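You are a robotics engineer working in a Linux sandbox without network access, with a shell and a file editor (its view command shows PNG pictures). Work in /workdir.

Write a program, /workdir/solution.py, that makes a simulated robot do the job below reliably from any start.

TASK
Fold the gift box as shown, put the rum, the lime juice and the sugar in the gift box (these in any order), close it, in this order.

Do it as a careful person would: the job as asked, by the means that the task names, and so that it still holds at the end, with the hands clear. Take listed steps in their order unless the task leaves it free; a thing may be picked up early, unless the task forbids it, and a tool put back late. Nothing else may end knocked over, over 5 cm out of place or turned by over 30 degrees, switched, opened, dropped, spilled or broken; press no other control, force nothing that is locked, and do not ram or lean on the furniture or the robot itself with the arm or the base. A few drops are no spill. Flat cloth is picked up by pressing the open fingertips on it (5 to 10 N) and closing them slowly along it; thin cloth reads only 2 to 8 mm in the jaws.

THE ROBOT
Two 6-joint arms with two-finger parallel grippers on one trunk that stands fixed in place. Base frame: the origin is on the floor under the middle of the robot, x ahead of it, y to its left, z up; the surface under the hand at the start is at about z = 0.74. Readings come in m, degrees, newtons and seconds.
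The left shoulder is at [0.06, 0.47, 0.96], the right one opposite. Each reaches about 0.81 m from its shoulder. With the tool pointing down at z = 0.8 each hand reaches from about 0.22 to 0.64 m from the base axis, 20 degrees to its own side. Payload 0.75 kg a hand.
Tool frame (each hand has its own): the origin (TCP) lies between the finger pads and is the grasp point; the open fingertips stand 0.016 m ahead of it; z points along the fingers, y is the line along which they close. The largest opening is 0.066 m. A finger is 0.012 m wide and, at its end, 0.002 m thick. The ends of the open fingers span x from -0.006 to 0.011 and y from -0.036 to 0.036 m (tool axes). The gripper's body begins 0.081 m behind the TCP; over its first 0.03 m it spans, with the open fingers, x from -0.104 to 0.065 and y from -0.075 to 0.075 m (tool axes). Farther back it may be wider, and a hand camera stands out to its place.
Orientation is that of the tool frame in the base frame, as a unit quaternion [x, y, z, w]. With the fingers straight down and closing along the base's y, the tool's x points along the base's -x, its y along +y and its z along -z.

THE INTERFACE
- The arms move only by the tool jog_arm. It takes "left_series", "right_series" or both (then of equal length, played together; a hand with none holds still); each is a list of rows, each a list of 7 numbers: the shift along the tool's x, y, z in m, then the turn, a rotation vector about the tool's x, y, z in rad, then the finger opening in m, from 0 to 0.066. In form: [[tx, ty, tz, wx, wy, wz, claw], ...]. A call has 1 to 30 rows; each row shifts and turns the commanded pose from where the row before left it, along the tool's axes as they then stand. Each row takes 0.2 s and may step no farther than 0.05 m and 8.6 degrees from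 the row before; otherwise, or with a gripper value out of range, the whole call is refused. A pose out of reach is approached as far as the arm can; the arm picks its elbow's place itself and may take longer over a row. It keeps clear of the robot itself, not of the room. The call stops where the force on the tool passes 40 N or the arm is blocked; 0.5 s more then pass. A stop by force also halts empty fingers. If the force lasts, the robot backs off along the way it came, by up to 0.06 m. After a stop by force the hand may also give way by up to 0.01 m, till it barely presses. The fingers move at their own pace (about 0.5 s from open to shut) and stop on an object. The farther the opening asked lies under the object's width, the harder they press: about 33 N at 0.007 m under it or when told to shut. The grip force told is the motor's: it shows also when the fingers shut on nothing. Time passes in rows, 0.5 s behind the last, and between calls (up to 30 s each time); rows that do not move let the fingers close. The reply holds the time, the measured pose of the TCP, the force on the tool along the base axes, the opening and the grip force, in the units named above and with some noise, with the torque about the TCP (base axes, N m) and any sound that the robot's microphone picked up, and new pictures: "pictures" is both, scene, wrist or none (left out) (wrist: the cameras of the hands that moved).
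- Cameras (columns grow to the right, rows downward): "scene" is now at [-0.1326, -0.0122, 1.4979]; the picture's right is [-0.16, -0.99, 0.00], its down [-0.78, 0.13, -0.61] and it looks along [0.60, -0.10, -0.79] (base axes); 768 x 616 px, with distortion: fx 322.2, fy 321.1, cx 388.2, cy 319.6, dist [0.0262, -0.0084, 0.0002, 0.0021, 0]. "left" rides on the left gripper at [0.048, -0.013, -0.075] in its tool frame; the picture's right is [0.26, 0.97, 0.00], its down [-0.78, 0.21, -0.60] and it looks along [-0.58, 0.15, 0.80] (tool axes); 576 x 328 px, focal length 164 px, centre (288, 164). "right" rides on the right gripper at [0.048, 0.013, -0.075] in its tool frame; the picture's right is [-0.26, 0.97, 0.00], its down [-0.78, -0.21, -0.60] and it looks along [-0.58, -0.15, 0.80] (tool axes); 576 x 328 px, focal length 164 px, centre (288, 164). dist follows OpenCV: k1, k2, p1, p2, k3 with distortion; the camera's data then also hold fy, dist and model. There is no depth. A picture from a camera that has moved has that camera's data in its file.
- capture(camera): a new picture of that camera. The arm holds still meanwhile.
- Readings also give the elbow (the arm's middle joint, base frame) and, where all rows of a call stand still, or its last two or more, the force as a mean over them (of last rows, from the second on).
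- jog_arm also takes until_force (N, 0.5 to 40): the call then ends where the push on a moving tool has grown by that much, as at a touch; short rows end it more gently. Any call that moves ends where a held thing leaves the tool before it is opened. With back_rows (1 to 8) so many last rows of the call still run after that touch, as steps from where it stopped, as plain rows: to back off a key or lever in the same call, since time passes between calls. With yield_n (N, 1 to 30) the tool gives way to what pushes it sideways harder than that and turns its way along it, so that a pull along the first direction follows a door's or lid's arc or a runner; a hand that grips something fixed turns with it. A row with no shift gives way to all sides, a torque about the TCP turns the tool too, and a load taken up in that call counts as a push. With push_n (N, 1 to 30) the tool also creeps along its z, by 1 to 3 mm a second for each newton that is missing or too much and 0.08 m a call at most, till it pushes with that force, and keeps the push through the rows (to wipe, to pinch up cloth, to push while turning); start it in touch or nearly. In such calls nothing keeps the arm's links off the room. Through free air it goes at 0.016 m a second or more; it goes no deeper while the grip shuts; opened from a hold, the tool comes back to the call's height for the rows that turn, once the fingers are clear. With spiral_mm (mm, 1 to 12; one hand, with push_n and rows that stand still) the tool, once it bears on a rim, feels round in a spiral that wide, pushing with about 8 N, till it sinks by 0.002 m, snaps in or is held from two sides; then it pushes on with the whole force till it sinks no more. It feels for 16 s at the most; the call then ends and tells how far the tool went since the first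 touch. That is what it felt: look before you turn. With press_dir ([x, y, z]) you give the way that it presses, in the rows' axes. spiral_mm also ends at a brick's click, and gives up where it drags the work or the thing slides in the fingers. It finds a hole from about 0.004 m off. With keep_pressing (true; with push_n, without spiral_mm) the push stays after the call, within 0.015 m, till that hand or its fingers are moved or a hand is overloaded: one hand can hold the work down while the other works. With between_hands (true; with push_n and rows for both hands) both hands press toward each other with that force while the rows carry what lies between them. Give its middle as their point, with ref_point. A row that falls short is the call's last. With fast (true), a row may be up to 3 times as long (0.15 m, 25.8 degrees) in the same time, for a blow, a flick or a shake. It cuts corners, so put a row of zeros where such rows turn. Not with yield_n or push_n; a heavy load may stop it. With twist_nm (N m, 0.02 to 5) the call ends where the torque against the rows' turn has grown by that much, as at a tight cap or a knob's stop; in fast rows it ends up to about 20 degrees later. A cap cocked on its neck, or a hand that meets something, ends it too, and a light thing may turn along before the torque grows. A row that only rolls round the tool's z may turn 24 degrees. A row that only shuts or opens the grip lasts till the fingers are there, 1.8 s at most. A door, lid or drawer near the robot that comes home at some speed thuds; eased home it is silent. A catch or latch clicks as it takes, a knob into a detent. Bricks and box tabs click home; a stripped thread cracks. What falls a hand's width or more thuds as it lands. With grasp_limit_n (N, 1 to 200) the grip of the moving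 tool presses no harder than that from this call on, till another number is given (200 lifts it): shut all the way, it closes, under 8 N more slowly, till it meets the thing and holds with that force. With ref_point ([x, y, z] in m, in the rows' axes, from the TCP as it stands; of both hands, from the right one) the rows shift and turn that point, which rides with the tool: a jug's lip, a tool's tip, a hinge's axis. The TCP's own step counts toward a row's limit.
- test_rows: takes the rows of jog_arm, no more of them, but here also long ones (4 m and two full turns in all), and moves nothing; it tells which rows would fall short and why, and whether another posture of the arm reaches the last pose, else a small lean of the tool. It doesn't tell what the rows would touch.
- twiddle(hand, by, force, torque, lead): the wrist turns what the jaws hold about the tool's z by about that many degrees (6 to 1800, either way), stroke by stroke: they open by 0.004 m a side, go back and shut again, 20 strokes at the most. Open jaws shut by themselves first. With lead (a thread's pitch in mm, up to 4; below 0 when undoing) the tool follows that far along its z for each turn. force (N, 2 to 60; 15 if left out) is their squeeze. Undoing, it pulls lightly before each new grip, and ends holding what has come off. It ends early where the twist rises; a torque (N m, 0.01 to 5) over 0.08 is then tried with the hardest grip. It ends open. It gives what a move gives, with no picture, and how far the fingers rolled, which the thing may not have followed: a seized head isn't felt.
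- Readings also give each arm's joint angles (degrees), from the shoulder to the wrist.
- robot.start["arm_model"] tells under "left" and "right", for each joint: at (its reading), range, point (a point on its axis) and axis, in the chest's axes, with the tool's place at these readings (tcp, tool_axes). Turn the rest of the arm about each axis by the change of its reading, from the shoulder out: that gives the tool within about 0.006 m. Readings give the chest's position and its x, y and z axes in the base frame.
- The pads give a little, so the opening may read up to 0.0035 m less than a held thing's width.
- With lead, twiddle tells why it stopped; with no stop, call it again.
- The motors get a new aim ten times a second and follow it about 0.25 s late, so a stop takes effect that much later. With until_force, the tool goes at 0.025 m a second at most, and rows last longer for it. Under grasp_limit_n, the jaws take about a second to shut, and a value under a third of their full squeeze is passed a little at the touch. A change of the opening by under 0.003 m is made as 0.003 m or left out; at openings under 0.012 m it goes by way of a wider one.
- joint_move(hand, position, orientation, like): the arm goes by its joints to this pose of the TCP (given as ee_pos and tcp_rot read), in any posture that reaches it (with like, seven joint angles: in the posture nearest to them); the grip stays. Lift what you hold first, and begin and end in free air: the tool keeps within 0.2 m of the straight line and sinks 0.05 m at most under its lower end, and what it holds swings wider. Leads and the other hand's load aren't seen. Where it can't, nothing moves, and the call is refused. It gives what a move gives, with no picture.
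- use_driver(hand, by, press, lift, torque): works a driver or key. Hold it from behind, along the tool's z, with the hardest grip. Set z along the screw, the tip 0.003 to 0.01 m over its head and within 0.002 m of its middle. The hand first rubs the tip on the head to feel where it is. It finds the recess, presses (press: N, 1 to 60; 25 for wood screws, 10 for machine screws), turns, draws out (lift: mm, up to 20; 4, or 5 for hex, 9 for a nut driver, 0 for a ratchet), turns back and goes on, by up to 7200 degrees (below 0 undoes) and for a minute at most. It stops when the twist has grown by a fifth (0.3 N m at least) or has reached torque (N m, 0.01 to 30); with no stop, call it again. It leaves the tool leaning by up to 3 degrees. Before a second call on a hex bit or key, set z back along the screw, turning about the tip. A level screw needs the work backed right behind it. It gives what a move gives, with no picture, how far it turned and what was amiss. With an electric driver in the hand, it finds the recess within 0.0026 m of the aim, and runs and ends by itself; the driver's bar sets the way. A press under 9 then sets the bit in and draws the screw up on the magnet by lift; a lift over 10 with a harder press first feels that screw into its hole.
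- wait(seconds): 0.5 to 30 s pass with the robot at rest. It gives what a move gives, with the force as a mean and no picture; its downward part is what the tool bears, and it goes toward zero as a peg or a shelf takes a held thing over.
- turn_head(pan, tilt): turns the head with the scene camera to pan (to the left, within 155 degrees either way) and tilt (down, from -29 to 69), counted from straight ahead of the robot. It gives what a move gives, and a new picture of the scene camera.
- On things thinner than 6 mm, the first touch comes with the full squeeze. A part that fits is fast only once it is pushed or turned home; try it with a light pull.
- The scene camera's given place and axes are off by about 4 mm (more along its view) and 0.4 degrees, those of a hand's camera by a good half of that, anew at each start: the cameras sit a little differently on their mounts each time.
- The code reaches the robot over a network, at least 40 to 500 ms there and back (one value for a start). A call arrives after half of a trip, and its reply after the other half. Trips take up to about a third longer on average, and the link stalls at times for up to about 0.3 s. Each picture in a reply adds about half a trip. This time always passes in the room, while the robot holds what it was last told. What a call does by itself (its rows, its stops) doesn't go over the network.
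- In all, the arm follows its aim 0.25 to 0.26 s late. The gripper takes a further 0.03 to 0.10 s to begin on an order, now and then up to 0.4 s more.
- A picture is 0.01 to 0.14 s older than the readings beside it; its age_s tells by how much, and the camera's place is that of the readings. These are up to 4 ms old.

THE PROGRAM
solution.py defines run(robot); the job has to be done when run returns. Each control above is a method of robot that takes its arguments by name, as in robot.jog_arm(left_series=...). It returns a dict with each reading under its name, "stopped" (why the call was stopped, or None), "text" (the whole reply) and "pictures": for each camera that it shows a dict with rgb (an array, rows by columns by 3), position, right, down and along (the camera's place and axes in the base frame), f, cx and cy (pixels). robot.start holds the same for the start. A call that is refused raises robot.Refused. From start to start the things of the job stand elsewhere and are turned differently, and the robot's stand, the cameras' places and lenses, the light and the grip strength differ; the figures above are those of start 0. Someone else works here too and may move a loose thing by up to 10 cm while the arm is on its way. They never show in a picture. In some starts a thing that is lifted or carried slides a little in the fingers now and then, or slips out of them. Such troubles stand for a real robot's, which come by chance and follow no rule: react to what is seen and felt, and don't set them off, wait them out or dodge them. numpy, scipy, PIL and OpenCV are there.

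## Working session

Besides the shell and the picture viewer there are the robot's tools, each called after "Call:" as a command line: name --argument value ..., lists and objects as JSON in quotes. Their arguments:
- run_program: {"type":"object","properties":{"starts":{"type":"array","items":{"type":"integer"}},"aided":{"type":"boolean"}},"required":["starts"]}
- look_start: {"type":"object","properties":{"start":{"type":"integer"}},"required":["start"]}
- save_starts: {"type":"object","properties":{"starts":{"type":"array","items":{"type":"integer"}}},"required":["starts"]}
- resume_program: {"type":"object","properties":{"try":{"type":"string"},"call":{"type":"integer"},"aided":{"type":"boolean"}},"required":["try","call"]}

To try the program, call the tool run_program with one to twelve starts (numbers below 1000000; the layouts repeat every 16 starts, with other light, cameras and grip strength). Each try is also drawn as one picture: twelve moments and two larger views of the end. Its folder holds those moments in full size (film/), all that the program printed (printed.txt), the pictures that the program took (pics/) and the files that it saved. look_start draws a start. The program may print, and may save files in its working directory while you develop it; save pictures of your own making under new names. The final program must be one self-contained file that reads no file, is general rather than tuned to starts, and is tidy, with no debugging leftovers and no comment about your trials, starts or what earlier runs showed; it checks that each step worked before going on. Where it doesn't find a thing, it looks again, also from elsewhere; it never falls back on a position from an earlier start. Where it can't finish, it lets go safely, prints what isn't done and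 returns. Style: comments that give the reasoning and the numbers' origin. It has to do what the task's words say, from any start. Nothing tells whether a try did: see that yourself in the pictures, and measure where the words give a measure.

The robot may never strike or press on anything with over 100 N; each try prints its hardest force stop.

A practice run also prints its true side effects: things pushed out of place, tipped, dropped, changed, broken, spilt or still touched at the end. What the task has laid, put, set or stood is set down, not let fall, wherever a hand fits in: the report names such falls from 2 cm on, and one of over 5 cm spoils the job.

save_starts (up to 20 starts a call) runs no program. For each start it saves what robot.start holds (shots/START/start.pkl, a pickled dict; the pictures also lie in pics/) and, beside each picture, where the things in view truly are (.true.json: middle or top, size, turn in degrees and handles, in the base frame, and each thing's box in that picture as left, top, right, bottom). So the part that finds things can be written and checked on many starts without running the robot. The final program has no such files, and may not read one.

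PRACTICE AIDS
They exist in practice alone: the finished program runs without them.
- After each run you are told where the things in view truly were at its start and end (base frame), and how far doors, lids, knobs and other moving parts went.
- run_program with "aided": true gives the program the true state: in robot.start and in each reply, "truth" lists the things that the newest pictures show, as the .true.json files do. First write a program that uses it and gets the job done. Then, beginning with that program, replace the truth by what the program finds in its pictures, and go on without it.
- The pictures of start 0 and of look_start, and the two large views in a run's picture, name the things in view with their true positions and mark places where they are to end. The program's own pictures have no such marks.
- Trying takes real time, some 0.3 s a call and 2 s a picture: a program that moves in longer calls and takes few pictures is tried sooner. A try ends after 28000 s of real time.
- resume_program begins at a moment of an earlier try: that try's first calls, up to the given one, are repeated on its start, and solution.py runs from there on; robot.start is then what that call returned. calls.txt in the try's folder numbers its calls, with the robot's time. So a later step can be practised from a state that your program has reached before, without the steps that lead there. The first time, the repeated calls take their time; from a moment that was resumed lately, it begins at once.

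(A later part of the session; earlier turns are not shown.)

```bash
cd /workdir; sed -n 1,470p dev/job.py
```

```text
U, V, UP = np.eye(3)
OWN = {"left": 1, "right": -1}
SIDE = {1: "far", -1: "near"}


def spin(axis, degrees):
    return turn(np.asarray(axis, float) * np.radians(degrees))


def spot(x, y, yaw=0.0):
    return frame(spin(UP, yaw), [x, y, TABLE])


def lifted(pose, height):
    return frame(pos=height / 1000 * UP) @ pose


def tool(lean_u, lean_v, az):
    """Orientation with the wrist leaning by these degrees toward +u and +v; the fingers close toward azimuth az."""
    z = -unit([np.tan(np.radians(lean_u)), np.tan(np.radians(lean_v)), 1])
    y = np.array([np.cos(np.radians(az)), np.sin(np.radians(az)), 0])
    y = unit(y - z * (y @ z))
    return np.c_[np.cross(y, z), y, z]


def astride(out, side, roll, lean):
    """Orientation that closes across a crease: finger `side` is the outer one, the wrist is rolled outward by
    `roll` and leans along the crease (toward UP x out) by `lean` degrees."""
    y = side * out
    return spin(np.cross(UP, out), roll) @ spin(out, -lean) @ np.c_[np.cross(y, -UP), y, -UP]


def heel(rot):
    """From the middle of a fingertip to its lower corner (mm)."""
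    return rot[:, 0] * np.clip(2.5 - 100 * rot[2, 0], -6, 11)


def radial(out, degrees, r, off=0.0):
    """The point r along a panel that is folded up by this angle, and off its middle plane on the outer side."""
    c, s = np.cos(np.radians(degrees)), np.sin(np.radians(degrees))
    return out * (r * c + off * s) + UP * (r * s - off * c)


def need(condition, otherwise):
    if not condition:
        raise Stop(otherwise)


class Bench:
    """What all steps share: places in the box's axes, looking, parking, and moving the box."""

    def __init__(self, robot):
        self.robot, self.body = robot, Body(robot)
        self.arms, self.eye = self.body.arms, Tracker(self.body)
        self.edge, self.attempt, self.states = 0.25, 0, [{}]

    def at(self, place, rot):
        """Pose for a place (mm) and an orientation in the box's axes."""
        return self.eye.box @ frame(rot, np.array(place, float) / 1000)

    def on(self, panel, place, rot, angles):
        """Pose that rides on a panel, given in the flat blank's coordinates (mm), for these changed angles."""
        return folded(self.eye.box, self.eye.angles | angles)[panel] @ frame(rot, np.array(place, float) / 1000)

    def where(self, hand):
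        return apply(inverse(self.eye.box), self.arms[hand].pose[:3, 3]) * 1000

    def force(self, force):
        return self.eye.box[:3, :3] @ np.asarray(force, float)

    def holds(self, hand, least, most):
        return least < self.arms[hand].width * 1000 < most

    def rise(self, hand, height):
        pose = self.arms[hand].aim
        if pose[2, 3] < TABLE + height / 1000 - 0.002:
            self.body.move(hand, [frame(pose[:3, :3], [*pose[:2, 3], TABLE + height / 1000])], 0.015)

    def over(self, hand, pose, opening, height=85):
        """Brings the hand over a pose, above the walls."""
        self.rise(hand, height)
        self.body.swing(hand, frame(pose[:3, :3], [*pose[:2, 3], TABLE + height / 1000]), opening / 1000)

    def park(self, hand, x=0.33, y=0.42):
        pose = frame(tool(0, 0, 90), [x, OWN[hand] * y, TABLE + 0.22])
        if gap(self.arms[hand].aim, pose)[0] > 0.03:
            self.rise(hand, 110)
            self.body.swing(hand, pose)
            self.body.anchor(hand)

    def release(self, hand, by=12):
        self.body.grip(hand, min(OPEN, self.arms[hand].width + by / 1000), grasp_limit_n=200)

    def withdraw(self):
        """Lets go and takes both hands away, each first backward along its fingers; the one that holds the box goes last."""
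        self.body.carrying = None
        for hand in sorted(HANDS, key=lambda hand: hand != self.body.last):
            arm = self.arms[hand]
            for move in (lambda: self.release(hand, 45) if arm.width > 0.001 else None,
                         lambda: self.body.move(hand, [arm.aim @ frame(pos=-0.04 * UP)], 0.01), lambda: self.park(hand)):
                try:
                    move()
                except (Stop, self.robot.Refused) as stop:
                    print("on the way back:", stop)

    def settle(self, hand, pose, within=0.0012):
        """Corrects for where the joints' friction left the hand."""
        arm = self.arms[hand]
        self.body.move(hand, [pose], 0.008)
        for _ in range(2):
            miss = pose[:3, 3] - arm.pose[:3, 3]
            if np.linalg.norm(miss[:2]) < within:
                break
            self.body.move(hand, [frame(pos=miss * [0.8, 0.8, 0]) @ arm.aim] * 2)

    def look(self, camera, options=({},)):
        self.eye.loosen()
        seen = self.eye.look(camera, None, 3, options) or self.eye.look("scene", None, 3, options)
        need(seen, "the box isn't seen where it was")

    def locate(self):
        """Finds the box anew, from other places of the hands and the head if need be."""
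        yaws = np.degrees(yaw_of(self.eye.box)) + np.arange(-48, 49, 4)
        for x, y, pan in ((0.33, 0.42, 0), (0.25, 0.6, 12), (0.45, 0.62, -12)):
            for hand in HANDS:
                self.park(hand, x, y)
            self.robot.turn_head(pan=pan, tilt=55)
            if self.eye.search(yaws, self.states):
                return
        raise Stop("the box isn't found")

    def calibrate(self):
        """Shows the blank to each hand's camera in six postures, which tells the joints' zero errors."""
        if self.attempt:
            self.eye = Tracker(self.body)
            self.locate()
        before = self.eye.box
        for hand, s in OWN.items():
            seen = 0
            for i, (x, y, z, lean_u, lean_v, az) in enumerate(2 * (
                    (300, 130, 150, 15, 0, 50), (340, 220, 120, 0, 0, 0), (350, 100, 110, 0, 30, 0),
                    (400, 130, 110, -25, 10, 80), (430, 180, 100, 0, 10, 20), (330, 40, 100, -10, 35, -20))):
                if i >= 6 and seen >= 5:
                    break
                self.body.swing(hand, frame(tool(lean_u, s * lean_v, 90 + s * (az - 90)), [x / 1000, s * y / 1000, TABLE + z / 1000]), OPEN)
                seen += self.eye.look(hand, tries=6)
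            self.park(hand)
            need(seen >= 4, f"the {hand} camera doesn't show the blank")
        view = self.eye.capture("scene")
        need(self.eye.look("scene", view) and gap(before, self.eye.box)[0] < 0.025, "the blank was moved meanwhile")
        self.edge = table_edge(view, self.eye.camera("scene", view, self.eye.state))

    def hold(self, hand, u, v, lean_u=-10, lean_v=30, force=10):
        """Pins the board down with the shut fingers."""
        rot = tool(lean_u, OWN[hand] * lean_v, 90)
        pose = self.at(np.array([u, v, 3.0]) - heel(rot), rot)
        self.over(hand, pose, 0)
        self.body.move(hand, [lifted(pose, 10)], 0.012)
        self.body.move(hand, [pose], 0.003, push=-3 * UP)
        self.body.press(hand, -force * UP)

    def slide(self, goal, force=6):
        """Drags the blank to the goal pose with a fingertip of each hand."""
        for within in (10, 10, 12, 15, 18, 20):
            for hand in HANDS:
                self.park(hand)
            self.eye.loosen(0.01, 0.05)
            self.look("scene")
            shift, angle = gap(self.eye.box, goal)
            if shift < within / 1000 and angle < 0.4 * within:
                return
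            flat = self.eye.angles["front wall"] < 20
            for hand, v, lean in (("left", 130, 15) if flat else ("left", 10, 0), ("right", -200, 15)):
                x = apply(self.eye.box, v / 1000 * V)[0]
                self.hold(hand, np.clip((0.38 - x) * 1000, -60, 60), v, lean_u=0, lean_v=lean, force=force)
            start, tips = self.eye.box, {hand: arm.aim for hand, arm in self.arms.items()}
            n = int(np.clip(max(shift / 0.006, angle / 1.5), 4, 30))
            shifts = [blend(start, goal, s) @ inverse(start) for s in np.linspace(0, 1, n + 1)[1:]]
            drag = lambda tip: 0.4 * unit((shifts[-1] @ tip - tip)[:3, 3]) - UP
            self.body.together(**{hand: ([m @ tip for m in shifts], [force * drag(tip)] * n) for hand, tip in tips.items()})
            self.eye.place(goal)
        raise Stop("the blank doesn't slide to its place")

    def take_front(self):
        """The left hand grips the double front wall."""
        pose = lambda: self.at([0, 93.3, 14], astride(V, 1, 0, 0))
        if not (self.holds("left", 6, 11) and gap(self.arms["left"].pose, pose())[0] < 0.015):
            self.over("left", pose(), 40)
            self.look("left")
            self.body.move("left", [pose()], 0.01)
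            self.body.grip("left", 0, 5, grasp_limit_n=200)
            need(self.holds("left", 6, 11), "the fingers missed the front wall")

    def carry(self, goal):
        """Drags the box by its front wall, and keeps hold of it."""
        self.take_front()
        grip = inverse(self.eye.box) @ self.arms["left"].aim
        goal = frame(goal[:3, :3], [*goal[:2, 3], self.eye.box[2, 3]])
        self.body.move("left", [blend(self.eye.box, goal, s) @ grip for s in np.linspace(0, 1, 4 + int(gap(self.eye.box, goal)[1] / 3))[1:]], 0.01)
        self.eye.place(self.arms["left"].pose @ inverse(grip))

    def work_place(self, x=0.362, inside=0.09, y=0.07):
        """Where the box lies for the work: at x, but with its middle this far inside the table's edge."""
        return spot(max(x, self.edge + inside), y)

    def first_place(self):
        """The near side is folded farther out, where its ear lies on the table and the hand clears the robot's plate."""
        return self.work_place(0.398, 0.135, 0.075)


class Tray(Bench):
    """Folds the sides, the ears and the front wall."""

    def pinch(self, su, hover, squeeze, inward, down=11, upto=42):
        """Lifts a flat side: one finger presses the floor by the crease, the other takes the side's edge and rolls up."""
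        hand, arm, body = "left", self.arms["left"], self.body
        out, side, edge, opening = su * U, 1, np.array([su * 144.7, 74, 0]), 61
        rot = lambda tilt: spin(np.cross(UP, out), tilt) @ astride(out, side, 0, 0)
        # Places are those of the outer fingertip.
        pose = lambda place, tilt: self.at(place - side * opening / 2 * rot(tilt)[:, 1], rot(tilt))
        tip = lambda finger: apply(inverse(self.eye.box) @ arm.pose, finger * side * arm.width / 2 * V) * 1000
        self.over(hand, pose(edge, 0), opening, 75)
        body.move(hand, [pose(edge + 12 * out + 35 * UP, 0)], 0.012, grasp_limit_n=200)
        self.look(hand)
        opening = arm.width * 1000

        def touch(place, tilt, force):
            body.move(hand, [pose(place, tilt)], 0.003, push=-3 * UP)
            body.press(hand, -force * UP, 3)

        self.settle(hand, pose(edge + 1 * out + 10 * UP, 0))
        touch(edge + 1 * out + 2 * UP, 0, 6)
        board = tip(-1)[2]
        log('      inner', tip(-1), tip(1))
        body.move(hand, [pose(edge + 7 * out + 8 * UP, 6)], 0.004)
        touch(edge + 7 * out - UP, 6, 6)
        table = tip(1)[2]
        log('      outer', tip(-1), tip(1))
        body.move(hand, [pose(edge - 2 * out + table * UP, 6)], 0.002, push=self.force(-2 * UP - 4 * out))
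        log('      slid', tip(-1), tip(1))
        level, trim = np.degrees(np.arcsin((board - table - hover) / opening)), 0.0
        for _ in range(4):
            body.move(hand, [pose(tip(1) * [1, 1, 0] + (table + hover) * UP, level + trim)] * 2, push=self.force(-down * UP - 2 * out))
            miss = level - np.degrees(np.arcsin((tip(-1) - tip(1))[2] / opening))
            log('      set', tip(-1), tip(1), level, '%.2f' % miss, arm.force)
            if abs(miss) < 0.25:
                break
            trim += miss
        body.press(hand, self.force(-down * UP - inward * out), 1)
        body.grip(hand, 0, 6, grasp_limit_n=squeeze)
        log('      shut', tip(-1), tip(1), arm.width * 1000)
        if self.holds(hand, 48, 65):
            pivot, opening, angles = tip(-1), arm.width * 1000, np.linspace(0, upto, 15)[1:]
            body.trace(hand, [pose(pivot + 2 * np.sin(np.radians(t)) * UP + radial(out, t - level, opening), level + trim - t) for t in angles],
                       [self.force(-down * (1 - t / 150) * UP - inward * (1 - t / 80) * out) for t in angles])
        log('      rolled', tip(-1), tip(1), arm.force, arm.width * 1000)
        held = self.holds(hand, 42, 65)
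        body.move(hand, [lifted(arm.aim, 6)] * 2, opening=min(OPEN, arm.width + 0.006), grasp_limit_n=200)
        body.grip(hand, OPEN, 1)
        body.move(hand, [self.at([*self.where(hand)[:2], 70], rot(-0.6 * upto))], 0.012)
        return held

    def sweep(self, hand, crease, width, start, upto, roll, lean, dwell=1.0):
        """Folds a panel along the box's side, whose edge stands off the table, with the inner face of the outer finger."""
        body, su = self.body, int(np.sign(crease[0]))
        out, side, crease = su * U, -su * OWN[hand], np.array([*crease, 1.5])

        def pose(angle, start, shift=np.zeros(3)):
            rho = np.interp(angle, [50, 130], [roll, 0])
            rot = astride(out, side, rho, lean)
            depth = np.clip((radial(out, start, width, 1.5)[2] - 2) / np.cos(np.radians(roll)), 6, 15)
            tip = radial(out, angle, width, 1.5) - np.interp(angle, [min(start, 65), 70], [depth, 11]) * radial(out, max(angle, 90 - rho), 1)
            return self.at(crease + tip + shift - heel(rot) - 33 * side * rot[:, 1], rot)

        def push(angle):
            return self.force(radial(out, angle + 90, 1.2 + angle / 40) - out * np.interp(angle, [35, 70], [3, 0]))

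        self.over(hand, pose(25, 25, 10 * out), 66, 90)
        body.move(hand, [pose(25, 25, 10 * out + 60 * UP)], 0.012, grasp_limit_n=200)
        self.look(hand)
        body.move(hand, [pose(start, start, 10 * out + 25 * UP), pose(start, start, 10 * out), pose(start, start, 2 * out)], 0.006)
        body.move(hand, [pose(start, start)] * 3, push=push(start))
        angles = np.arange(start, upto + 1, 3)[1:]
        body.trace(hand, [pose(a, start) for a in angles], [push(a) for a in angles])
        # The board resists more toward the end, and the soft arm lags by that: push on till the finger is there.
        lag = lambda: 1000 * (self.arms[hand].pose - pose(angles[-1], start))[2, 3]
        first = lag()
        for more in (1.6, 2.2, 2.8):
            snap('      swept')
            log('        lag', lag(), self.where(hand), self.arms[hand].force)
            if lag() < 3.5 or self.arms[hand].force[2] > 24:
                break
            body.move(hand, [pose(angles[-1], start)] * 2, push=more * push(angles[-1]))
        self.robot.wait(seconds=dwell)
        body.move(hand, [pose(a, start) for a in np.arange(upto, min(70, upto - 30), -9)])
        self.rise(hand, 90)
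        return first

    def fold_side(self, su):
        wall, *ears = (SIDE[su] + part for part in (" side", " front ear", " back ear"))
        standing = {wall: 92} | dict.fromkeys(ears, -40)
        self.states = [standing, *({wall: angle} | dict.fromkeys(ears, 0) for angle in (10, 55))]
        self.slide(self.first_place() if su < 0 else self.work_place(inside=0.055, y=0.085))
        self.hold("right", -su * 10, -85, -su * 8, force=15)
        for recipe in [None] * bool(self.attempt) + [(0.2, 9, 5), (0.0, 11, 6), (0.5, 8, 7), (0.2, 12, 5), (0.0, 9, 8)]:
            if recipe:
                held = self.pinch(su, *recipe)
                self.eye.expect(6, {wall: 20 if held else 4})
                if not held:
                    continue
            if self.sweep("left", (su * 91.5, 50), 53.2, 17, 168, *((10, 20) if su > 0 else (8, 0))) > -1.5:
                self.eye.expect(5, standing)
                return
        raise Stop("the side doesn't come up")

    def tuck_ear(self, su, sv):
        """Takes an ear of a standing side by its faces and swings it inward."""
        body, wall = self.body, SIDE[su] + " side"
        ear, hand = SIDE[su] + (" front ear" if sv > 0 else " back ear"), "left" if sv > 0 else "right"
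        lean = (-5, -6) if su > 0 > sv else (0, 0)

        def pose(stand, angle):
            panel = folded(np.eye(4), {wall: stand, ear: angle})[ear]
            place = apply(panel, np.array([su * 131.5, sv * 129.1, 1.5]) / 1000) * 1000
            return self.at(place, tool(*lean, np.degrees(np.arctan2(*(-su * sv * panel[1::-1, 2])))))

        self.over(hand, pose(self.eye.angles[wall], self.eye.angles[ear]), 55)
        self.look(hand, [{ear: a} for a in (-30, 0, 30, 75)] if self.attempt and self.eye.angles[ear] > 0 else [{}])
        stand, start = self.eye.angles[wall], self.eye.angles[ear]
        body.move(hand, [lifted(pose(stand, start), 25), pose(stand, start)], 0.01, opening=0.045)
        body.grip(hand, 0, 6, grasp_limit_n=6)
        need(self.holds(hand, 1, 8), "the fingers missed the ear")
        self.eye.expect(4, {ear: 75})
        lean_out = lambda a: np.interp(a, [50, 110], [min(stand, 80), min(stand, 86)])
        body.move(hand, [pose(lean_out(a), a) for a in np.arange(start, 148, 5)])
        need(self.holds(hand, 1, 8), "the ear slipped from the fingers")
        body.move(hand, [pose(min(stand, 88), a) for a in np.arange(145, 79, -5)])
        self.release(hand, 22)
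        self.rise(hand, 85)

    def pinch_ear(self, su):
        """Squeezes a tucked front ear toward its side, so that it comes to rest behind the front wall's crease."""
        body, rot = self.body, astride(su * U, -su, 0, 0)
        # The outer finger stands this far outside the side's middle, and the fingers' rear edge is at v.
        pose = lambda outside, v, opening: self.at([su * (91.5 + outside - opening / 2), v + 11, 37], rot)
        way = (9, 122, 50), (9, 75, 50), (3, 58, 30), (1.5, 55, 15)
        self.over("left", pose(*way[0]), 50, 75)
        self.look("left")
        body.move("left", [pose(*way[0])], 0.01, grasp_limit_n=200)
        for place in (*way[1:], way[2], way[1], (9, 100, 50)):
            body.move("left", [pose(*place)] * 2, 0.004, opening=place[2] / 1000, gradually=True)
        self.rise("left", 85)
        self.eye.expect(3, {SIDE[su] + " front ear": 88})

    def tuck_ears(self, sv):
        """One hand pins the far end of the blank while the other tucks both ears of its own end."""
        self.slide(self.work_place(0.37, 0.07, 0.078))
        self.hold("right" if sv > 0 else "left", 0, -sv * 125)
        for su in (1, -1):
            if (su, sv) not in self.done:
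                self.tuck_ear(su, sv)
                self.done.add((su, sv))
        for su in (-1, 1) if sv > 0 else ():
            self.pinch_ear(su)

    def front_pose(self, v, z, roll, opening=0.0, lean=0.0):
        """The inner fingertip of the left hand is at (v, z)."""
        rot = astride(V, 1, roll, -lean)
        return self.at(np.array([12, v, z]) + rot[:, 1] * opening / 2, rot)

    def take_near_side(self):
        rot = astride(-U, -1, 0, 22)
        pose = lambda stand, back=0: self.at(np.array([-91.5, -15, 1.5]) + radial(-U, stand, 37.2) - back * rot[:, 2], rot)
        self.over("right", pose(self.eye.angles["near side"], 45), 50)
        self.look("right")
        stand = self.eye.angles["near side"]
        self.body.move("right", [pose(stand, 30), pose(stand)], 0.01, opening=0.035)
        self.body.grip("right", 0, 6, grasp_limit_n=200)
        need(self.holds("right", 1, 6), "the fingers missed the near side")
        self.body.move("right", [pose(90)] * 2)
        return pose(90)

    def lift_front(self):
        """Raises the straight front wall by its end; gives the way on for the left hand."""
        body, pose = self.body, self.front_pose
        tip = lambda a: np.array([0, 96.7, 1.5]) + radial(V, a, 111, 4) - np.interp(a, [10, 60, 90], [8, 13, 20]) * radial(V, max(a, 72), 1)
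        held = self.take_near_side()
        self.over("left", pose(228, 35, 35), 0, 125)
        body.move("left", [pose(228, 35, 35)], 0.012)
        self.look("left")
        start = self.eye.angles["front wall"]
        if start < 20:
            # Lifted by its side, the blank lets a fingertip under the wall's end.
            body.move("left", [pose(222, 4, 35)], 0.008)
            body.move("right", [lifted(held, 30)], 0.006)
            body.move("left", [pose(212, 3, 35), pose(203, 6, 35)], 0.003)
            body.move("right", [held], 0.005)
        body.press("right", -8 * UP)
        body.move("left", [pose(*tip(a)[1:], np.interp(a, [50, 90], [35, 22])) for a in np.arange(max(10, start - 25), 91, 2.5)],
                  push=self.force(-1.5 * V))
        snap("      lifted")
        return (84, 92, 22, 0), (70, 86, 22, 22), (61, 74, 22, 54), (57, 60, 22, 52)

    def catch_front(self):
        """Comes down astride a front wall that has sprung half open; gives the way on for the left hand."""
        self.take_near_side()
        self.body.press("right", -8 * UP)
        self.over("left", self.front_pose(90, 100, 35, 66), 66, 100)
        self.look("left")
        return (90, 78, 35, 66), (80, 72, 35, 60), (62, 60, 25, 52)

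    def fold_front(self):
        body, pose, creases = self.body, self.front_pose, ("front wall", "wall top", "inner wall")
        self.states = [dict(zip(creases, angles)) for angles in ((5, 5, 0), (50, 0, 0), (50, 35, 3), (50, 55, 38), (52, 34, 72), (90, 76, 103))]
        self.slide(self.work_place())
        if self.eye.angles["front wall"] < 75:
            body.clicks = 0
        way = self.lift_front() if self.eye.angles["inner wall"] < 35 else self.catch_front()
        self.eye.expect(6, dict(zip(creases, (52, 34, 72))))
        for place in (*way, (58, 47, 18, 46), (62, 35, 10, 38, 7), (68, 24, 4, 32, 14), (74, 18, 0, 28, 20)):
            body.move("left", [pose(*place)], 0.004, opening=place[3] / 1000, gradually=True, grasp_limit_n=200)
            snap('      way %s'%(place,)); log('        ', self.where("left"), self.arms["left"].force)
        # The tabs scrape over the floor and jam there, unless the inner finger lifts the wall a little as it pushes.
        for _ in range(3):
            body.grip("left", 0, 4, grasp_limit_n=200)
            snap('      shut', "left")
            body.move("left", [pose(86, self.where("left")[2] + 5, 8, 12, 20)] * 4)
            snap('      lifted', "left")
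            if self.holds("left", 6, 10):
                break
            body.grip("left", 0.027)
            body.move("left", [pose(78, 10, 0, 27, 20)], 0.004)
        need(self.holds("left", 6, 10), "the inner wall isn't between the fingers")
        body.move("left", [pose(88.5, self.where("left")[2] - 3, -2, 9, 20)] * 4)
        snap('      low', "left")
        self.release("right", 25)
        self.eye.expect(0, dict(zip(creases, (90, 82, 99))) | {f"{s} {p}": 90 for s in SIDE.values() for p in ("side", "front ear")})
        if body.clicks < 2:
            self.press_ridge()
        self.park("right")
        self.release("left", 25)
        self.rise("left", 85)

    def press_ridge(self):
        """While the left hand holds the tabs over their slots, a right fingertip presses them home."""
        body, rot = self.body, tool(-6, -24, 0)
        ridge = lambda: self.at(np.array([-68, 90.5, 57]) - 2.5 * rot[:, 0], rot)
        self.over("right", ridge(), 0, 95)
        self.eye.loosen(0.006, 0.03)
        self.look("right")
        self.settle("right", lifted(ridge(), 8))
        body.grip("left", 0, 2, grasp_limit_n=8)
        body.move("right", [ridge()], 0.003, push=-4 * UP)
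        for force in (9, 12, 14):
            body.press("right", -force * UP)
            snap('      press %d' % force, "left"); log('        ', self.where("right"), self.arms["right"].force, self.arms["left"].width * 1000)
            if body.clicks >= 2:
                break
        body.move("right", [lifted(ridge(), 15), frame(pos=self.force([0, -0.06, 0.05])) @ ridge()], 0.008)
        need(body.clicks >= (2 if self.attempt < 2 else 1), "the tabs didn't click home")

    def flatten_ear(self, su):
        """Pushes a back ear on till it lies against its side."""
        body, hand, rot = self.body, "right", astride(-V, -1, 30, 0)

        def pose(angle):
            along = np.array([-su * np.sin(np.radians(angle)), -np.cos(np.radians(angle)), 0])
            centre = np.array([su * 91.5, -93.1, 53]) + 42 * along - 10 * su * np.cross(along, UP)
```

```bash
cd /workdir; sed -n 471,893p dev/job.py
```

```text
            return self.at(centre + 15 * rot[:, 2] - 2.5 * rot[:, 0], rot)

        self.carry(self.work_place())
        self.over(hand, pose(50), 0)
        self.look(hand)
        body.move(hand, [pose(50)], 0.01)
        angles = np.arange(55, 176, 5)
        body.trace(hand, [pose(a) for a in angles], [self.force(su * np.clip((a - 150) / 10, 0, 1) * U) for a in angles])
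        self.robot.wait(seconds=3)
        body.move(hand, [pose(a) for a in np.arange(175, 69, -10)] + [lifted(pose(70), 45)])
        self.eye.expect(0, {SIDE[su] + " back ear": 100})


class Lid(Tray):
    """Folds the wings, the flap and the back wall, and closes the box."""

    def tipped(self, degrees):
        """Change of the box's pose when it is tipped forward about its front edge."""
        edge = self.at([0, 98.2, 0], np.eye(3))
        return edge @ frame(spin(U, -degrees)) @ inverse(edge)

    def behind(self, tip, roll=45):
        """The shut right fingertips are at this place, with the wrist leaning back."""
        rot = astride(-V, -1, roll, 0)
        return self.at(np.array(tip) - 2.5 * rot[:, 0], rot)

    def under_lid(self, length, angle):
        return self.behind(np.array([0, -149.6, 1.5]) + radial(-V, angle, length, 3) - 25 * radial(-V, max(angle, 65), 1), 42)

    def lift_lid(self, length, upto):
        """Tips the box and lifts the lid's end with the right fingers; gives the tipping and the left hand's level pose."""
        body, hand = self.body, "right"
        self.carry(self.work_place())
        held, start = self.arms["left"].aim, self.eye.angles["lid"] - 3
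        first = lambda: frame(pos=self.force(-0.03 * V)) @ self.tipped(8) @ self.under_lid(length, start)
        self.rise(hand, 110)
        body.swing(hand, lifted(first(), 70), 0)
        self.look(hand)
        tipped = self.tipped(8)
        body.move("left", [tipped @ held], 0.02)
        body.move(hand, [first(), tipped @ self.under_lid(length, start)], 0.01)
        body.move(hand, [tipped @ self.under_lid(length, a) for a in np.arange(start, upto + 1, 2.5)])
        return tipped, held

    def raise_lid(self):
        body, self.states = self.body, [{"lid": angle} for angle in (5, 30, 54)]
        tipped, held = self.lift_lid(227, 120)
        self.robot.wait(seconds=10)
        body.move("right", [tipped @ self.under_lid(227, a) for a in np.arange(120, 35, -5)])
        body.move("right", [frame(pos=self.force([0, -0.05, 0.02])) @ self.arms["right"].aim])
        body.move("left", [held] * 3)
        self.eye.expect(3, {"back wall": 0, "flap": 0})
        self.look("scene", self.states)
        need(self.eye.angles["lid"] > 35, "the lid doesn't stay up")

    def fold_wing(self, su):
        body, hand, wing = self.body, "right", SIDE[su] + " wing"
        rot = spin(UP, su * (15 + 5 * su)) @ np.c_[-U, UP, V]
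        pose = lambda a, back=0: self.on(wing, [su * 121, -304 - back, 1.5], rot, {wing: a})
        self.take_front()
        body.swing(hand, pose(self.eye.angles[wing], 90), 0.05)
        self.eye.expect(4, {"lid": self.eye.angles["lid"]})
        self.look(hand, [{wing: a} for a in (0, 35, 74)] if self.attempt else [{}])
        start = self.eye.angles[wing]
        body.move(hand, [pose(start)], 0.012)
        body.grip(hand, 0, 4, grasp_limit_n=200)
        need(self.holds(hand, 0.8, 6), "the fingers missed the wing")
        self.eye.expect(6, {wing: 74})
        body.move(hand, [pose(a) for a in np.arange(start, 141, 5)])
        self.robot.wait(seconds=2)
        need(self.holds(hand, 0.8, 6), "the wing slipped from the fingers")
        body.move(hand, [pose(a) for a in np.arange(140, 70, -6)])
        body.grip(hand, 0.03, 2)
        body.move(hand, [pose(70, 90)], 0.015)

    def fold_flap(self):
        body, hand = self.body, "right"
        pose = lambda lid, flap, back=0: self.on("flap", [0, -358 - back, 1.5], np.c_[-U, UP, V], {"lid": lid, "flap": flap})
        now = lambda: np.array([self.eye.angles["lid"], self.eye.angles["flap"]])
        self.take_front()
        body.swing(hand, pose(*now(), 55), 0.05)
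        self.eye.expect(4, {"lid": self.eye.angles["lid"]})
        self.look(hand)
        body.move(hand, [pose(*now())], 0.012)
        body.grip(hand, 0, 4, grasp_limit_n=200)
        need(self.holds(hand, 0.8, 6), "the fingers missed the flap")
        stations = [now(), (30, 50), (2, 110), (2, 85)]
        for a, b in zip(stations, stations[1:]):
            body.move(hand, [pose(*step) for step in np.linspace(a, b, int(np.abs(np.subtract(a, b)).max() / 3) + 2)[1:]])
        need(self.holds(hand, 0.8, 6), "the flap slipped from the fingers")
        # The outer finger stays on the flap while the inner one lifts away.
        rot = astride(-V, -1, 3, 0)
        swept = lambda angle, opening: self.at(np.array([0, -332.6, 1.5]) + radial(-V, angle, 33, 1.5) + opening / 2 * rot[:, 1], rot)
        body.move(hand, [swept(88, 3)], 0.004)
        body.move(hand, [swept(92, 66)], 0.011, opening=OPEN)
        angles = np.arange(92, 143, 3)
        body.trace(hand, [swept(a, 66) for a in angles], [self.force(radial(-V, a + 90, 1.2 + a / 40)) for a in angles])
        self.robot.wait(seconds=1)
        body.move(hand, [swept(a, 66) for a in np.arange(140, 79, -8)])
        self.rise(hand, 120)
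        self.eye.expect(4, {"lid": 7, "back wall": -1, "flap": 82})

    def crease_wing(self, su):
        """Folds a standing wing nearly flat on the lid, while the left hand pins the lid."""
        wing = SIDE[su] + " wing"
        if not (self.holds("left", -1, 1) and self.where("left")[2] < 15):
            self.park("right")
            self.release("left", 25)
            self.hold("left", 0, -162, 0, 35)
        self.eye.expect(2, {"lid": 1, "back wall": -1})
        self.sweep("right", (su * 87.2, -270), 45.2, min(self.eye.angles[wing], 65), 160, 10, -su * 12, 3)
        self.look("right", [{wing: 74}, {wing: 94}])
        need(self.eye.angles[wing] > 85, "the wing doesn't stay upright")

    def at_back_wall(self, angle, shift=np.zeros(3)):
        tip = np.array([0, -96.7, 1.5]) + radial(-V, angle, 52.9, 3) - np.interp(angle, [45, 90], [24, 14]) * radial(-V, max(angle, 62), 1)
        return self.behind(tip + shift)

    def raise_back_wall(self):
        body, hand = self.body, "right"
        self.states = [{"back wall": wall, "lid": lid} for wall, lid in ((48, 36), (5, 40), (25, 36), (0, 5))]
        self.park(hand)
        if not self.attempt:
            self.eye.expect(4, {"lid": 5})
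        tipped, held = self.lift_lid(183, 92)
        body.move(hand, [tipped @ self.behind([0, v, z], 50) for v, z in ((-148, 140), (-152, 40))], 0.012)
        body.move(hand, [tipped @ self.at_back_wall(0, s * V) for s in (-22, 2)], 0.006)
        angles = np.arange(0, 93, 2.5)
        body.trace(hand, [tipped @ self.at_back_wall(a) for a in angles],
                   [self.force(radial(-V, a + 90, 1 + a / 30) + np.interp(a, [30, 70], [3, 0]) * V) for a in angles])
        self.robot.wait(seconds=20)
        body.move(hand, [tipped @ self.at_back_wall(a) for a in np.arange(90, 19, -6)] + [tipped @ self.behind([0, -260, 40])])
        body.move("left", [held] * 3)
        self.park(hand)
        self.look("scene", self.states)
        need(self.eye.angles["back wall"] + self.eye.angles["lid"] > 65, "the back wall doesn't stay up")

    def on_lid(self, wall, lid, reach=10, off=0.0):
        """The shut right fingertips stand on the lid's outer face, this far from its crease."""
        tip = apply(folded(np.eye(4), {"back wall": wall, "lid": lid})["lid"], np.array([0, -149.6 - reach, -2 - off]) / 1000)
        return self.behind(tip * 1000, np.interp(wall + lid, [90, 180], [55, 30]))

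    def lid_push(self, stations):
        """The right hand's path through stations: angles of back wall and lid, push forward and down (N)."""
        return [self.on_lid(wall, lid) for wall, lid, _, _ in stations], [self.force(ahead * V - down * UP) for _, _, ahead, down in stations]

    def close(self):
        body = self.body
        self.states = [{"back wall": wall, "lid": lid} for wall, lid in ((88, 93), (86, 75), (55, 42), (47, 36))]
        now = lambda: (self.eye.angles["back wall"], self.eye.angles["lid"])
        if sum(now()) > 171:
            return
        if sum(now()) < 130:
            self.carry(self.work_place())
            self.release("left", 30)
            self.rise("left", 90)

        def corner(gape, reach, roll, opening):
            rot = astride(V, 1, max(roll - gape, -4), 0)
            tip = np.array([0, -100.4, 54.3]) + radial(V, gape, reach, -1.5) - 2.5 * rot[:, 0]
            return box @ frame(rot, (tip + opening / 2 * rot[:, 1]) / 1000)

        box = self.eye.box
        body.swing("left", corner(9, 228, 45, 0), 0)
        self.eye.loosen(0.005, 0.05)
        self.look("left")
        box = self.eye.box
        body.move("left", [corner(-4, 212, 40, 0), corner(-4, 200.5, 40, 0)], 0.008)
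        body.swing("right", lifted(self.on_lid(*now(), off=60), 30), 0)
        self.look("right")
        wall, lid = now()
        body.move("right", [self.on_lid(wall, lid, off=10)], 0.01)
        pushed = (86, 52, 2, 3)
        body.trace("right", *self.lid_push(np.vstack([np.linspace((wall, lid, 0, 0), (85, lid, 2, 0), 14), np.linspace((85, lid, 2, 0), pushed, 6)])))
        snap('      raised'); log('        ', self.where("right"))
        body.move("left", [corner(gape, 228, 38, 0) for gape in (0, 18, 36, 52)], 0.02)
        snap('      left up')
        body.move("left", [corner(52, 162, 38, 66)], opening=OPEN)
        last = (52, 162, 38, 66)
        for grip, back, down, push, rows in (((24, 156, 38, 66), 0, 0.5, (86, 70, 2, 3), 14), ((21, 146, 42, 39), 3, 1, (86, 72, 2.5, 3), 6),
                                             ((9.5, 146, 42, 39), 3, 2, (87, 82, 3, 3), 10), ((8.5, 146, 20, 45), 0, 2, (87, 83, 3, 3), 6),
                                             ((6, 150, 6, 60), 0, 3, (88, 85, 3, 3), 4), ((-0.5, 153, 0, 60), 0, 6, (90, 91, 6, 8), 10)):
            self.arms["left"].opening = grip[3] / 1000
            body.together(left=([corner(*step) for step in np.linspace(last, grip, rows + 1)[1:]], [self.force(-back * V - down * UP)] * rows),
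                          right=self.lid_push(np.linspace(pushed, push, rows + 1)[1:]))
            last, pushed = grip, push
            snap('      %s' % (grip,)); snap('        ', "left"); log('        ', self.where("left"), self.where("right"), self.arms["left"].force, self.arms["right"].force)
            left = self.arms["left"]
            need(left.pose[2, 3] < corner(*grip)[2, 3] + 0.012 and left.force[2] < 14 + 3 * down, "the lid doesn't go down")
        body.move("right", [self.on_lid(90, 90)] * 3, push=-3 * UP)
        body.move("right", [self.on_lid(90, 90, off=10)], 0.002)
        body.move("right", [self.on_lid(90, 90, -30, 60)], 0.01)
        snap('      right off')
        body.move("left", [corner(0, 153, 0, 60), corner(4, 153, 4, 60)], 0.002)
        for hand in HANDS:
            self.park(hand)
        snap('      parked')
        self.robot.wait(seconds=10)
        self.look("scene", self.states)
        need(sum(now()) > 171, "the lid doesn't stay shut")


class Job(Lid):
    """Handles the things, and runs the steps."""

    def __init__(self, robot):
        super().__init__(robot)
        self.done, self.things = set(), {}

    def survey(self, item):
        """Finds a thing with the scene camera, with the hands moved out of the way if need be."""
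        for x, y in ((0.33, 0.42), (0.25, 0.25), (0.27, 0.62), (0.5, 0.6)):
            for hand in HANDS:
                self.park(hand, x, y)
            view = self.eye.capture("scene")
            camera = self.eye.camera("scene", view, self.eye.state)
            score, pose = max((item.find(view, camera, (0.49, s * 0.33), (0.28, 0.33)) for s in (1, -1)), key=lambda found: found[0])
            if score > item.sure:
                self.things[item] = pose
                return
        raise Stop(f"the {item.name} isn't found")

    def in_reach(self, hand, *poses):
        postures = (self.arms[hand].posture(pose) for pose in poses)
        return all(q is not None and q[2] > np.radians(22) and q[4] > np.radians(15) and abs(q[5]) < np.radians(160) for q in postures)

    @staticmethod
    def grip_on(item, roll, lean, az):
        """The fingers' pose in the thing's axes: by its heavy part, 12 mm down its sides."""
        return frame(tool(roll, lean, az), np.array([0, -10 * bool(item.marks), item.height - 12]) / 1000)

    def pick(self, hand, item, grip, opening=66):
        body, pose = self.body, self.things[item]
        self.over(hand, pose @ grip, opening, 110)
        for height in (95, 45):
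            for _ in range(3):
                body.move(hand, [lifted(pose @ grip, height)], 0.015, grasp_limit_n=200)
                view = self.eye.capture(hand)
                camera = self.eye.camera(hand, view, self.eye.state)
                score, seen = item.refine(view, camera, pose)
                if score < item.sure:
                    score, seen = item.find(view, camera, pose[:2, 3], (0.12, 0.12), pose[2, 3])
                need(score > item.least, f"the {item.name} isn't under the hand")
                if not item.marks and gap(seen, pose)[1] > 90:
                    seen = seen @ frame(spin(UP, 180))
                (shift, angle), pose = gap(seen, pose), seen
                self.things[item] = pose
                need(angle < 60, f"the {item.name} lies another way round")
                if shift < 0.02 and angle < 10:
                    break
        self.settle(hand, lifted(pose @ grip, 22), 0.002)
        body.move(hand, [pose @ grip], 0.005)
        body.grip(hand, 0, 6, grasp_limit_n=22)
        need(self.holds(hand, item.width - 6, item.width + 4), f"the fingers missed the {item.name}")
        grip = frame(grip[:3, :3], [0, *(inverse(pose) @ self.arms[hand].pose)[1:3, 3]])
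        body.carrying = hand, item, pose @ grip
        return grip

    def convey(self, hand, goal):
        """Along a straight line, turning about the upright the way round that the wrist allows."""
        arm = self.arms[hand]
        start, q = arm.aim, arm.goal + arm.error
        angle, end = yaw_of(goal @ inverse(start)), arm.posture(goal)
        need(end is not None, f"the {hand} hand can't reach {goal[:3, 3].round(3)}")
        wrist = (end - q)[[0, 5]] @ arm.axes[[0, 5], 2]
        angle += 2 * np.pi * round((wrist - angle) / (2 * np.pi))
        turned = lambda s: frame(turn([0, 0, s * angle]) @ start[:3, :3], blend(start, goal, s)[:3, 3])
        self.body.move(hand, [turned(s) for s in np.linspace(0, 1, int(abs(angle) / 0.1) + 2)[1:-1]] + [goal], 0.015)

    def set_down(self, hand, item, pose):
        arm = self.arms[hand]
        for height in (26, 8):
            self.settle(hand, lifted(pose, height), 0.002)
        self.body.move(hand, [frame(pos=(pose[2, 3] - arm.pose[2, 3] - 0.0015) * UP) @ arm.aim] * 3, 0.004)
        need(self.holds(hand, item.width - 6, item.width + 4), f"the {item.name} slipped from the fingers")
        self.body.carrying = None
        self.body.grip(hand, item.width / 1000 + 0.007, 4, grasp_limit_n=200)
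        self.body.move(hand, [lifted(pose, 25), lifted(pose, 75)], 0.008)

    def put_back(self):
        """A thing that is still in the fingers after a failure goes back to where it was taken from."""
        if self.body.carrying:
            hand, item, pose = self.body.carrying
            if self.holds(hand, item.width - 6, item.width + 4):
                self.body.move(hand, [self.arms[hand].aim] * 2)
                if gap(self.arms[hand].pose, pose)[0] > 0.06:
                    self.rise(hand, 80)
                    self.convey(hand, lifted(pose, 66))
                self.set_down(hand, item, pose)

    def in_the_way(self, item, pose):
        """Whether the blank or the hands would meet a thing that lies here while the box is folded."""
        corners = apply(pose, item.corners)
        if ((corners[:, 0] < 0.575) & (corners[:, 1] > -0.41) & (corners[:, 1] < 0.385)).any():
            return True
        for s in np.linspace(0, 1, 6):
            u, v, _ = apply(inverse(blend(self.eye.box, self.first_place(), s)), corners).T * 1000
            if ((np.abs(u) < 160) & (v > -395) & (v < 225)).any() and s > 0:
                return True
        return False

    def shift(self, item):
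        """Lays a thing on a free spot at the side, well in reach."""
        pose = self.things[item]
        hand = "left" if pose[1, 3] > 0 else "right"
        others = [other[:2, 3] for thing, other in self.things.items() if thing is not item]
        goals = [spot(x, OWN[hand] * y, yaw) for x in np.arange(max(0.32, self.edge + 0.07), 0.54, 0.03)
                 for y in np.arange(0.44, 0.57, 0.02) for yaw in np.degrees(yaw_of(pose)) + np.arange(-90, 91, 30)]
        goals = [g for g in goals if all(np.linalg.norm(g[:2, 3] - other) > 0.135 for other in others) and not self.in_the_way(item, g)]
        goals.sort(key=lambda g: gap(g, pose) @ np.array([1, 0.001]))
        grips = (self.grip_on(item, roll, lean, az) for roll in (0, 8, -8) for lean in (0, 12, -12, 24, -24, 36, -36, 45, -45) for az in (0, 180))
        for grip in grips:
            if self.in_reach(hand, pose @ grip, lifted(pose @ grip, 100)):
                goal = next((g for g in goals[:40] if self.in_reach(hand, g @ grip, lifted(g @ grip, 75))), None)
                if goal is not None:
                    break
        else:
            raise Stop(f"the {item.name} is out of reach")
        grip = self.pick(hand, item, grip)
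        self.rise(hand, 45)
        self.convey(hand, lifted(goal @ grip, 35))
        self.set_down(hand, item, goal @ grip)
        self.things[item] = goal

    def clear_table(self):
        for item in ITEMS:
            self.survey(item)
        for _ in range(2 * len(ITEMS)):
            blocking = [item for item in ITEMS if self.in_the_way(item, self.things[item])]
            if not blocking:
                return
            self.shift(blocking[0])
            self.survey(blocking[0])
        raise Stop("a thing stays in the way")

    def turn_box(self):
        """Turns the open box to face the robot, so that both hands can come in low over its sides."""
        self.park("right")
        goal = spot(self.work_place()[0, 3], -0.02, 90)
        for _ in range(3):
            self.carry(goal)
            self.release("left", 25)
            self.park("left")
            self.eye.loosen(0.008, 0.08)
            self.look("scene")
            if gap(self.eye.box, goal)[0] < 0.02 and gap(self.eye.box, goal)[1] < 8:
                return
        raise Stop("the box doesn't turn")

    def load(self, item):
        self.survey(item)
        inside = np.abs((inverse(self.eye.box) @ self.things[item])[:2, 3]).max() < 0.1
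        goal = lambda: self.eye.box @ item.place
        for _ in range(2):
            pose = lifted(self.things[item], 3 * inside)
            hand = "left" if pose[1, 3] > self.eye.box[1, 3] else "right"
            ways = [(self.grip_on(item, 0, -8, az), flip) for az in ((0, 180) if item.marks else (0,)) for flip in ((0,) if item.marks else (0, 180))]
            ways = [(grip, flip) for grip, flip in ways if self.in_reach(
                hand, goal() @ grip, *(lifted(pose @ frame(spin(UP, flip)) @ grip, z) for z in (0, 100)))]
            if ways or inside:
                break
            self.shift(item)
        need(ways, f"the {item.name} is out of reach")
        grip, flip = min(ways, key=lambda way: inside * gap(pose @ frame(spin(UP, way[1])), goal())[1])
        self.things[item] = pose @ frame(spin(UP, flip))
        grip = self.pick(hand, item, grip, item.width + 11 if inside else 66)
        held = item.place @ grip
        beside = lambda u, z: self.at([u, 25, held[2, 3] * 1000 + z], held[:3, :3])
        if inside:
            self.rise(hand, 78)
            self.convey(hand, lifted(goal() @ grip, 64))
        else:
            self.rise(hand, 45)
            self.convey(hand, beside(OWN[hand] * 185, 32))
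            self.body.move(hand, [beside(OWN[hand] * 170, 64), beside(held[0, 3] * 1000, 64), lifted(goal() @ grip, 64)], 0.012)
        self.look(hand)
        self.set_down(hand, item, goal() @ grip)
        self.body.move(hand, [beside(held[0, 3] * 1000, 100)], 0.012)
        self.eye.loosen()
        view = self.eye.capture(hand)
        self.eye.look(hand, view)
        score, pose = item.refine(view, self.eye.camera(hand, view, self.eye.state), goal())
        self.body.move(hand, [beside(OWN[hand] * 185, 100)])
        need(score > item.least, f"the {item.name} isn't seen in the box")
        log('      placed', apply(inverse(self.eye.box), pose[:3, 3]) * 1000, np.abs(apply(inverse(self.eye.box) @ pose, item.corners)).max(0) * 1000)
        u, v, _ = apply(inverse(self.eye.box) @ pose, item.corners).T * 1000
        need(np.abs(u).max() < 85 and v.max() < 85 and v.min() > -104, f"the {item.name} lies where the lid has to go")
        self.things[item] = pose

    def steps(self):
        return [("find the blank", self.locate), ("calibrate the hands", self.calibrate), ("clear the table", self.clear_table),
                *((f"fold the {SIDE[su]} side", partial(self.fold_side, su)) for su in (-1, 1)),
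                ("tuck the front ears", partial(self.tuck_ears, 1)), ("tuck the back ears", partial(self.tuck_ears, -1)),
                ("fold the front wall", self.fold_front),
                *((f"crease the {SIDE[su]} back ear", partial(self.flatten_ear, su)) for su in SIDE),
                ("raise the lid", self.raise_lid),
                *((f"fold the {SIDE[su]} wing", partial(self.fold_wing, su)) for su in SIDE),
                ("fold the flap", self.fold_flap),
                *((f"crease the {SIDE[su]} wing", partial(self.crease_wing, su)) for su in SIDE),
                ("raise the back wall", self.raise_back_wall), ("turn the box", self.turn_box),
                *((f"put in the {item.name}", partial(self.load, item)) for item in ITEMS),
                ("close the box", self.close)]

    def retreat(self):
        try:
            self.put_back()
        except (Stop, self.robot.Refused) as stop:
            print("putting back:", stop)
        self.withdraw()

    def do(self, name, action, tries=6):
        """Tries a step till its checks pass; between tries the hands go away and the box is found anew."""
        self.states = [{}]
        for self.attempt in range(tries):
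            try:
                if self.attempt:
                    self.locate()
                action()
                return True
            except (Stop, self.robot.Refused) as stop:
                print(f"{name}: {stop}")
                self.retreat()
        return False
```

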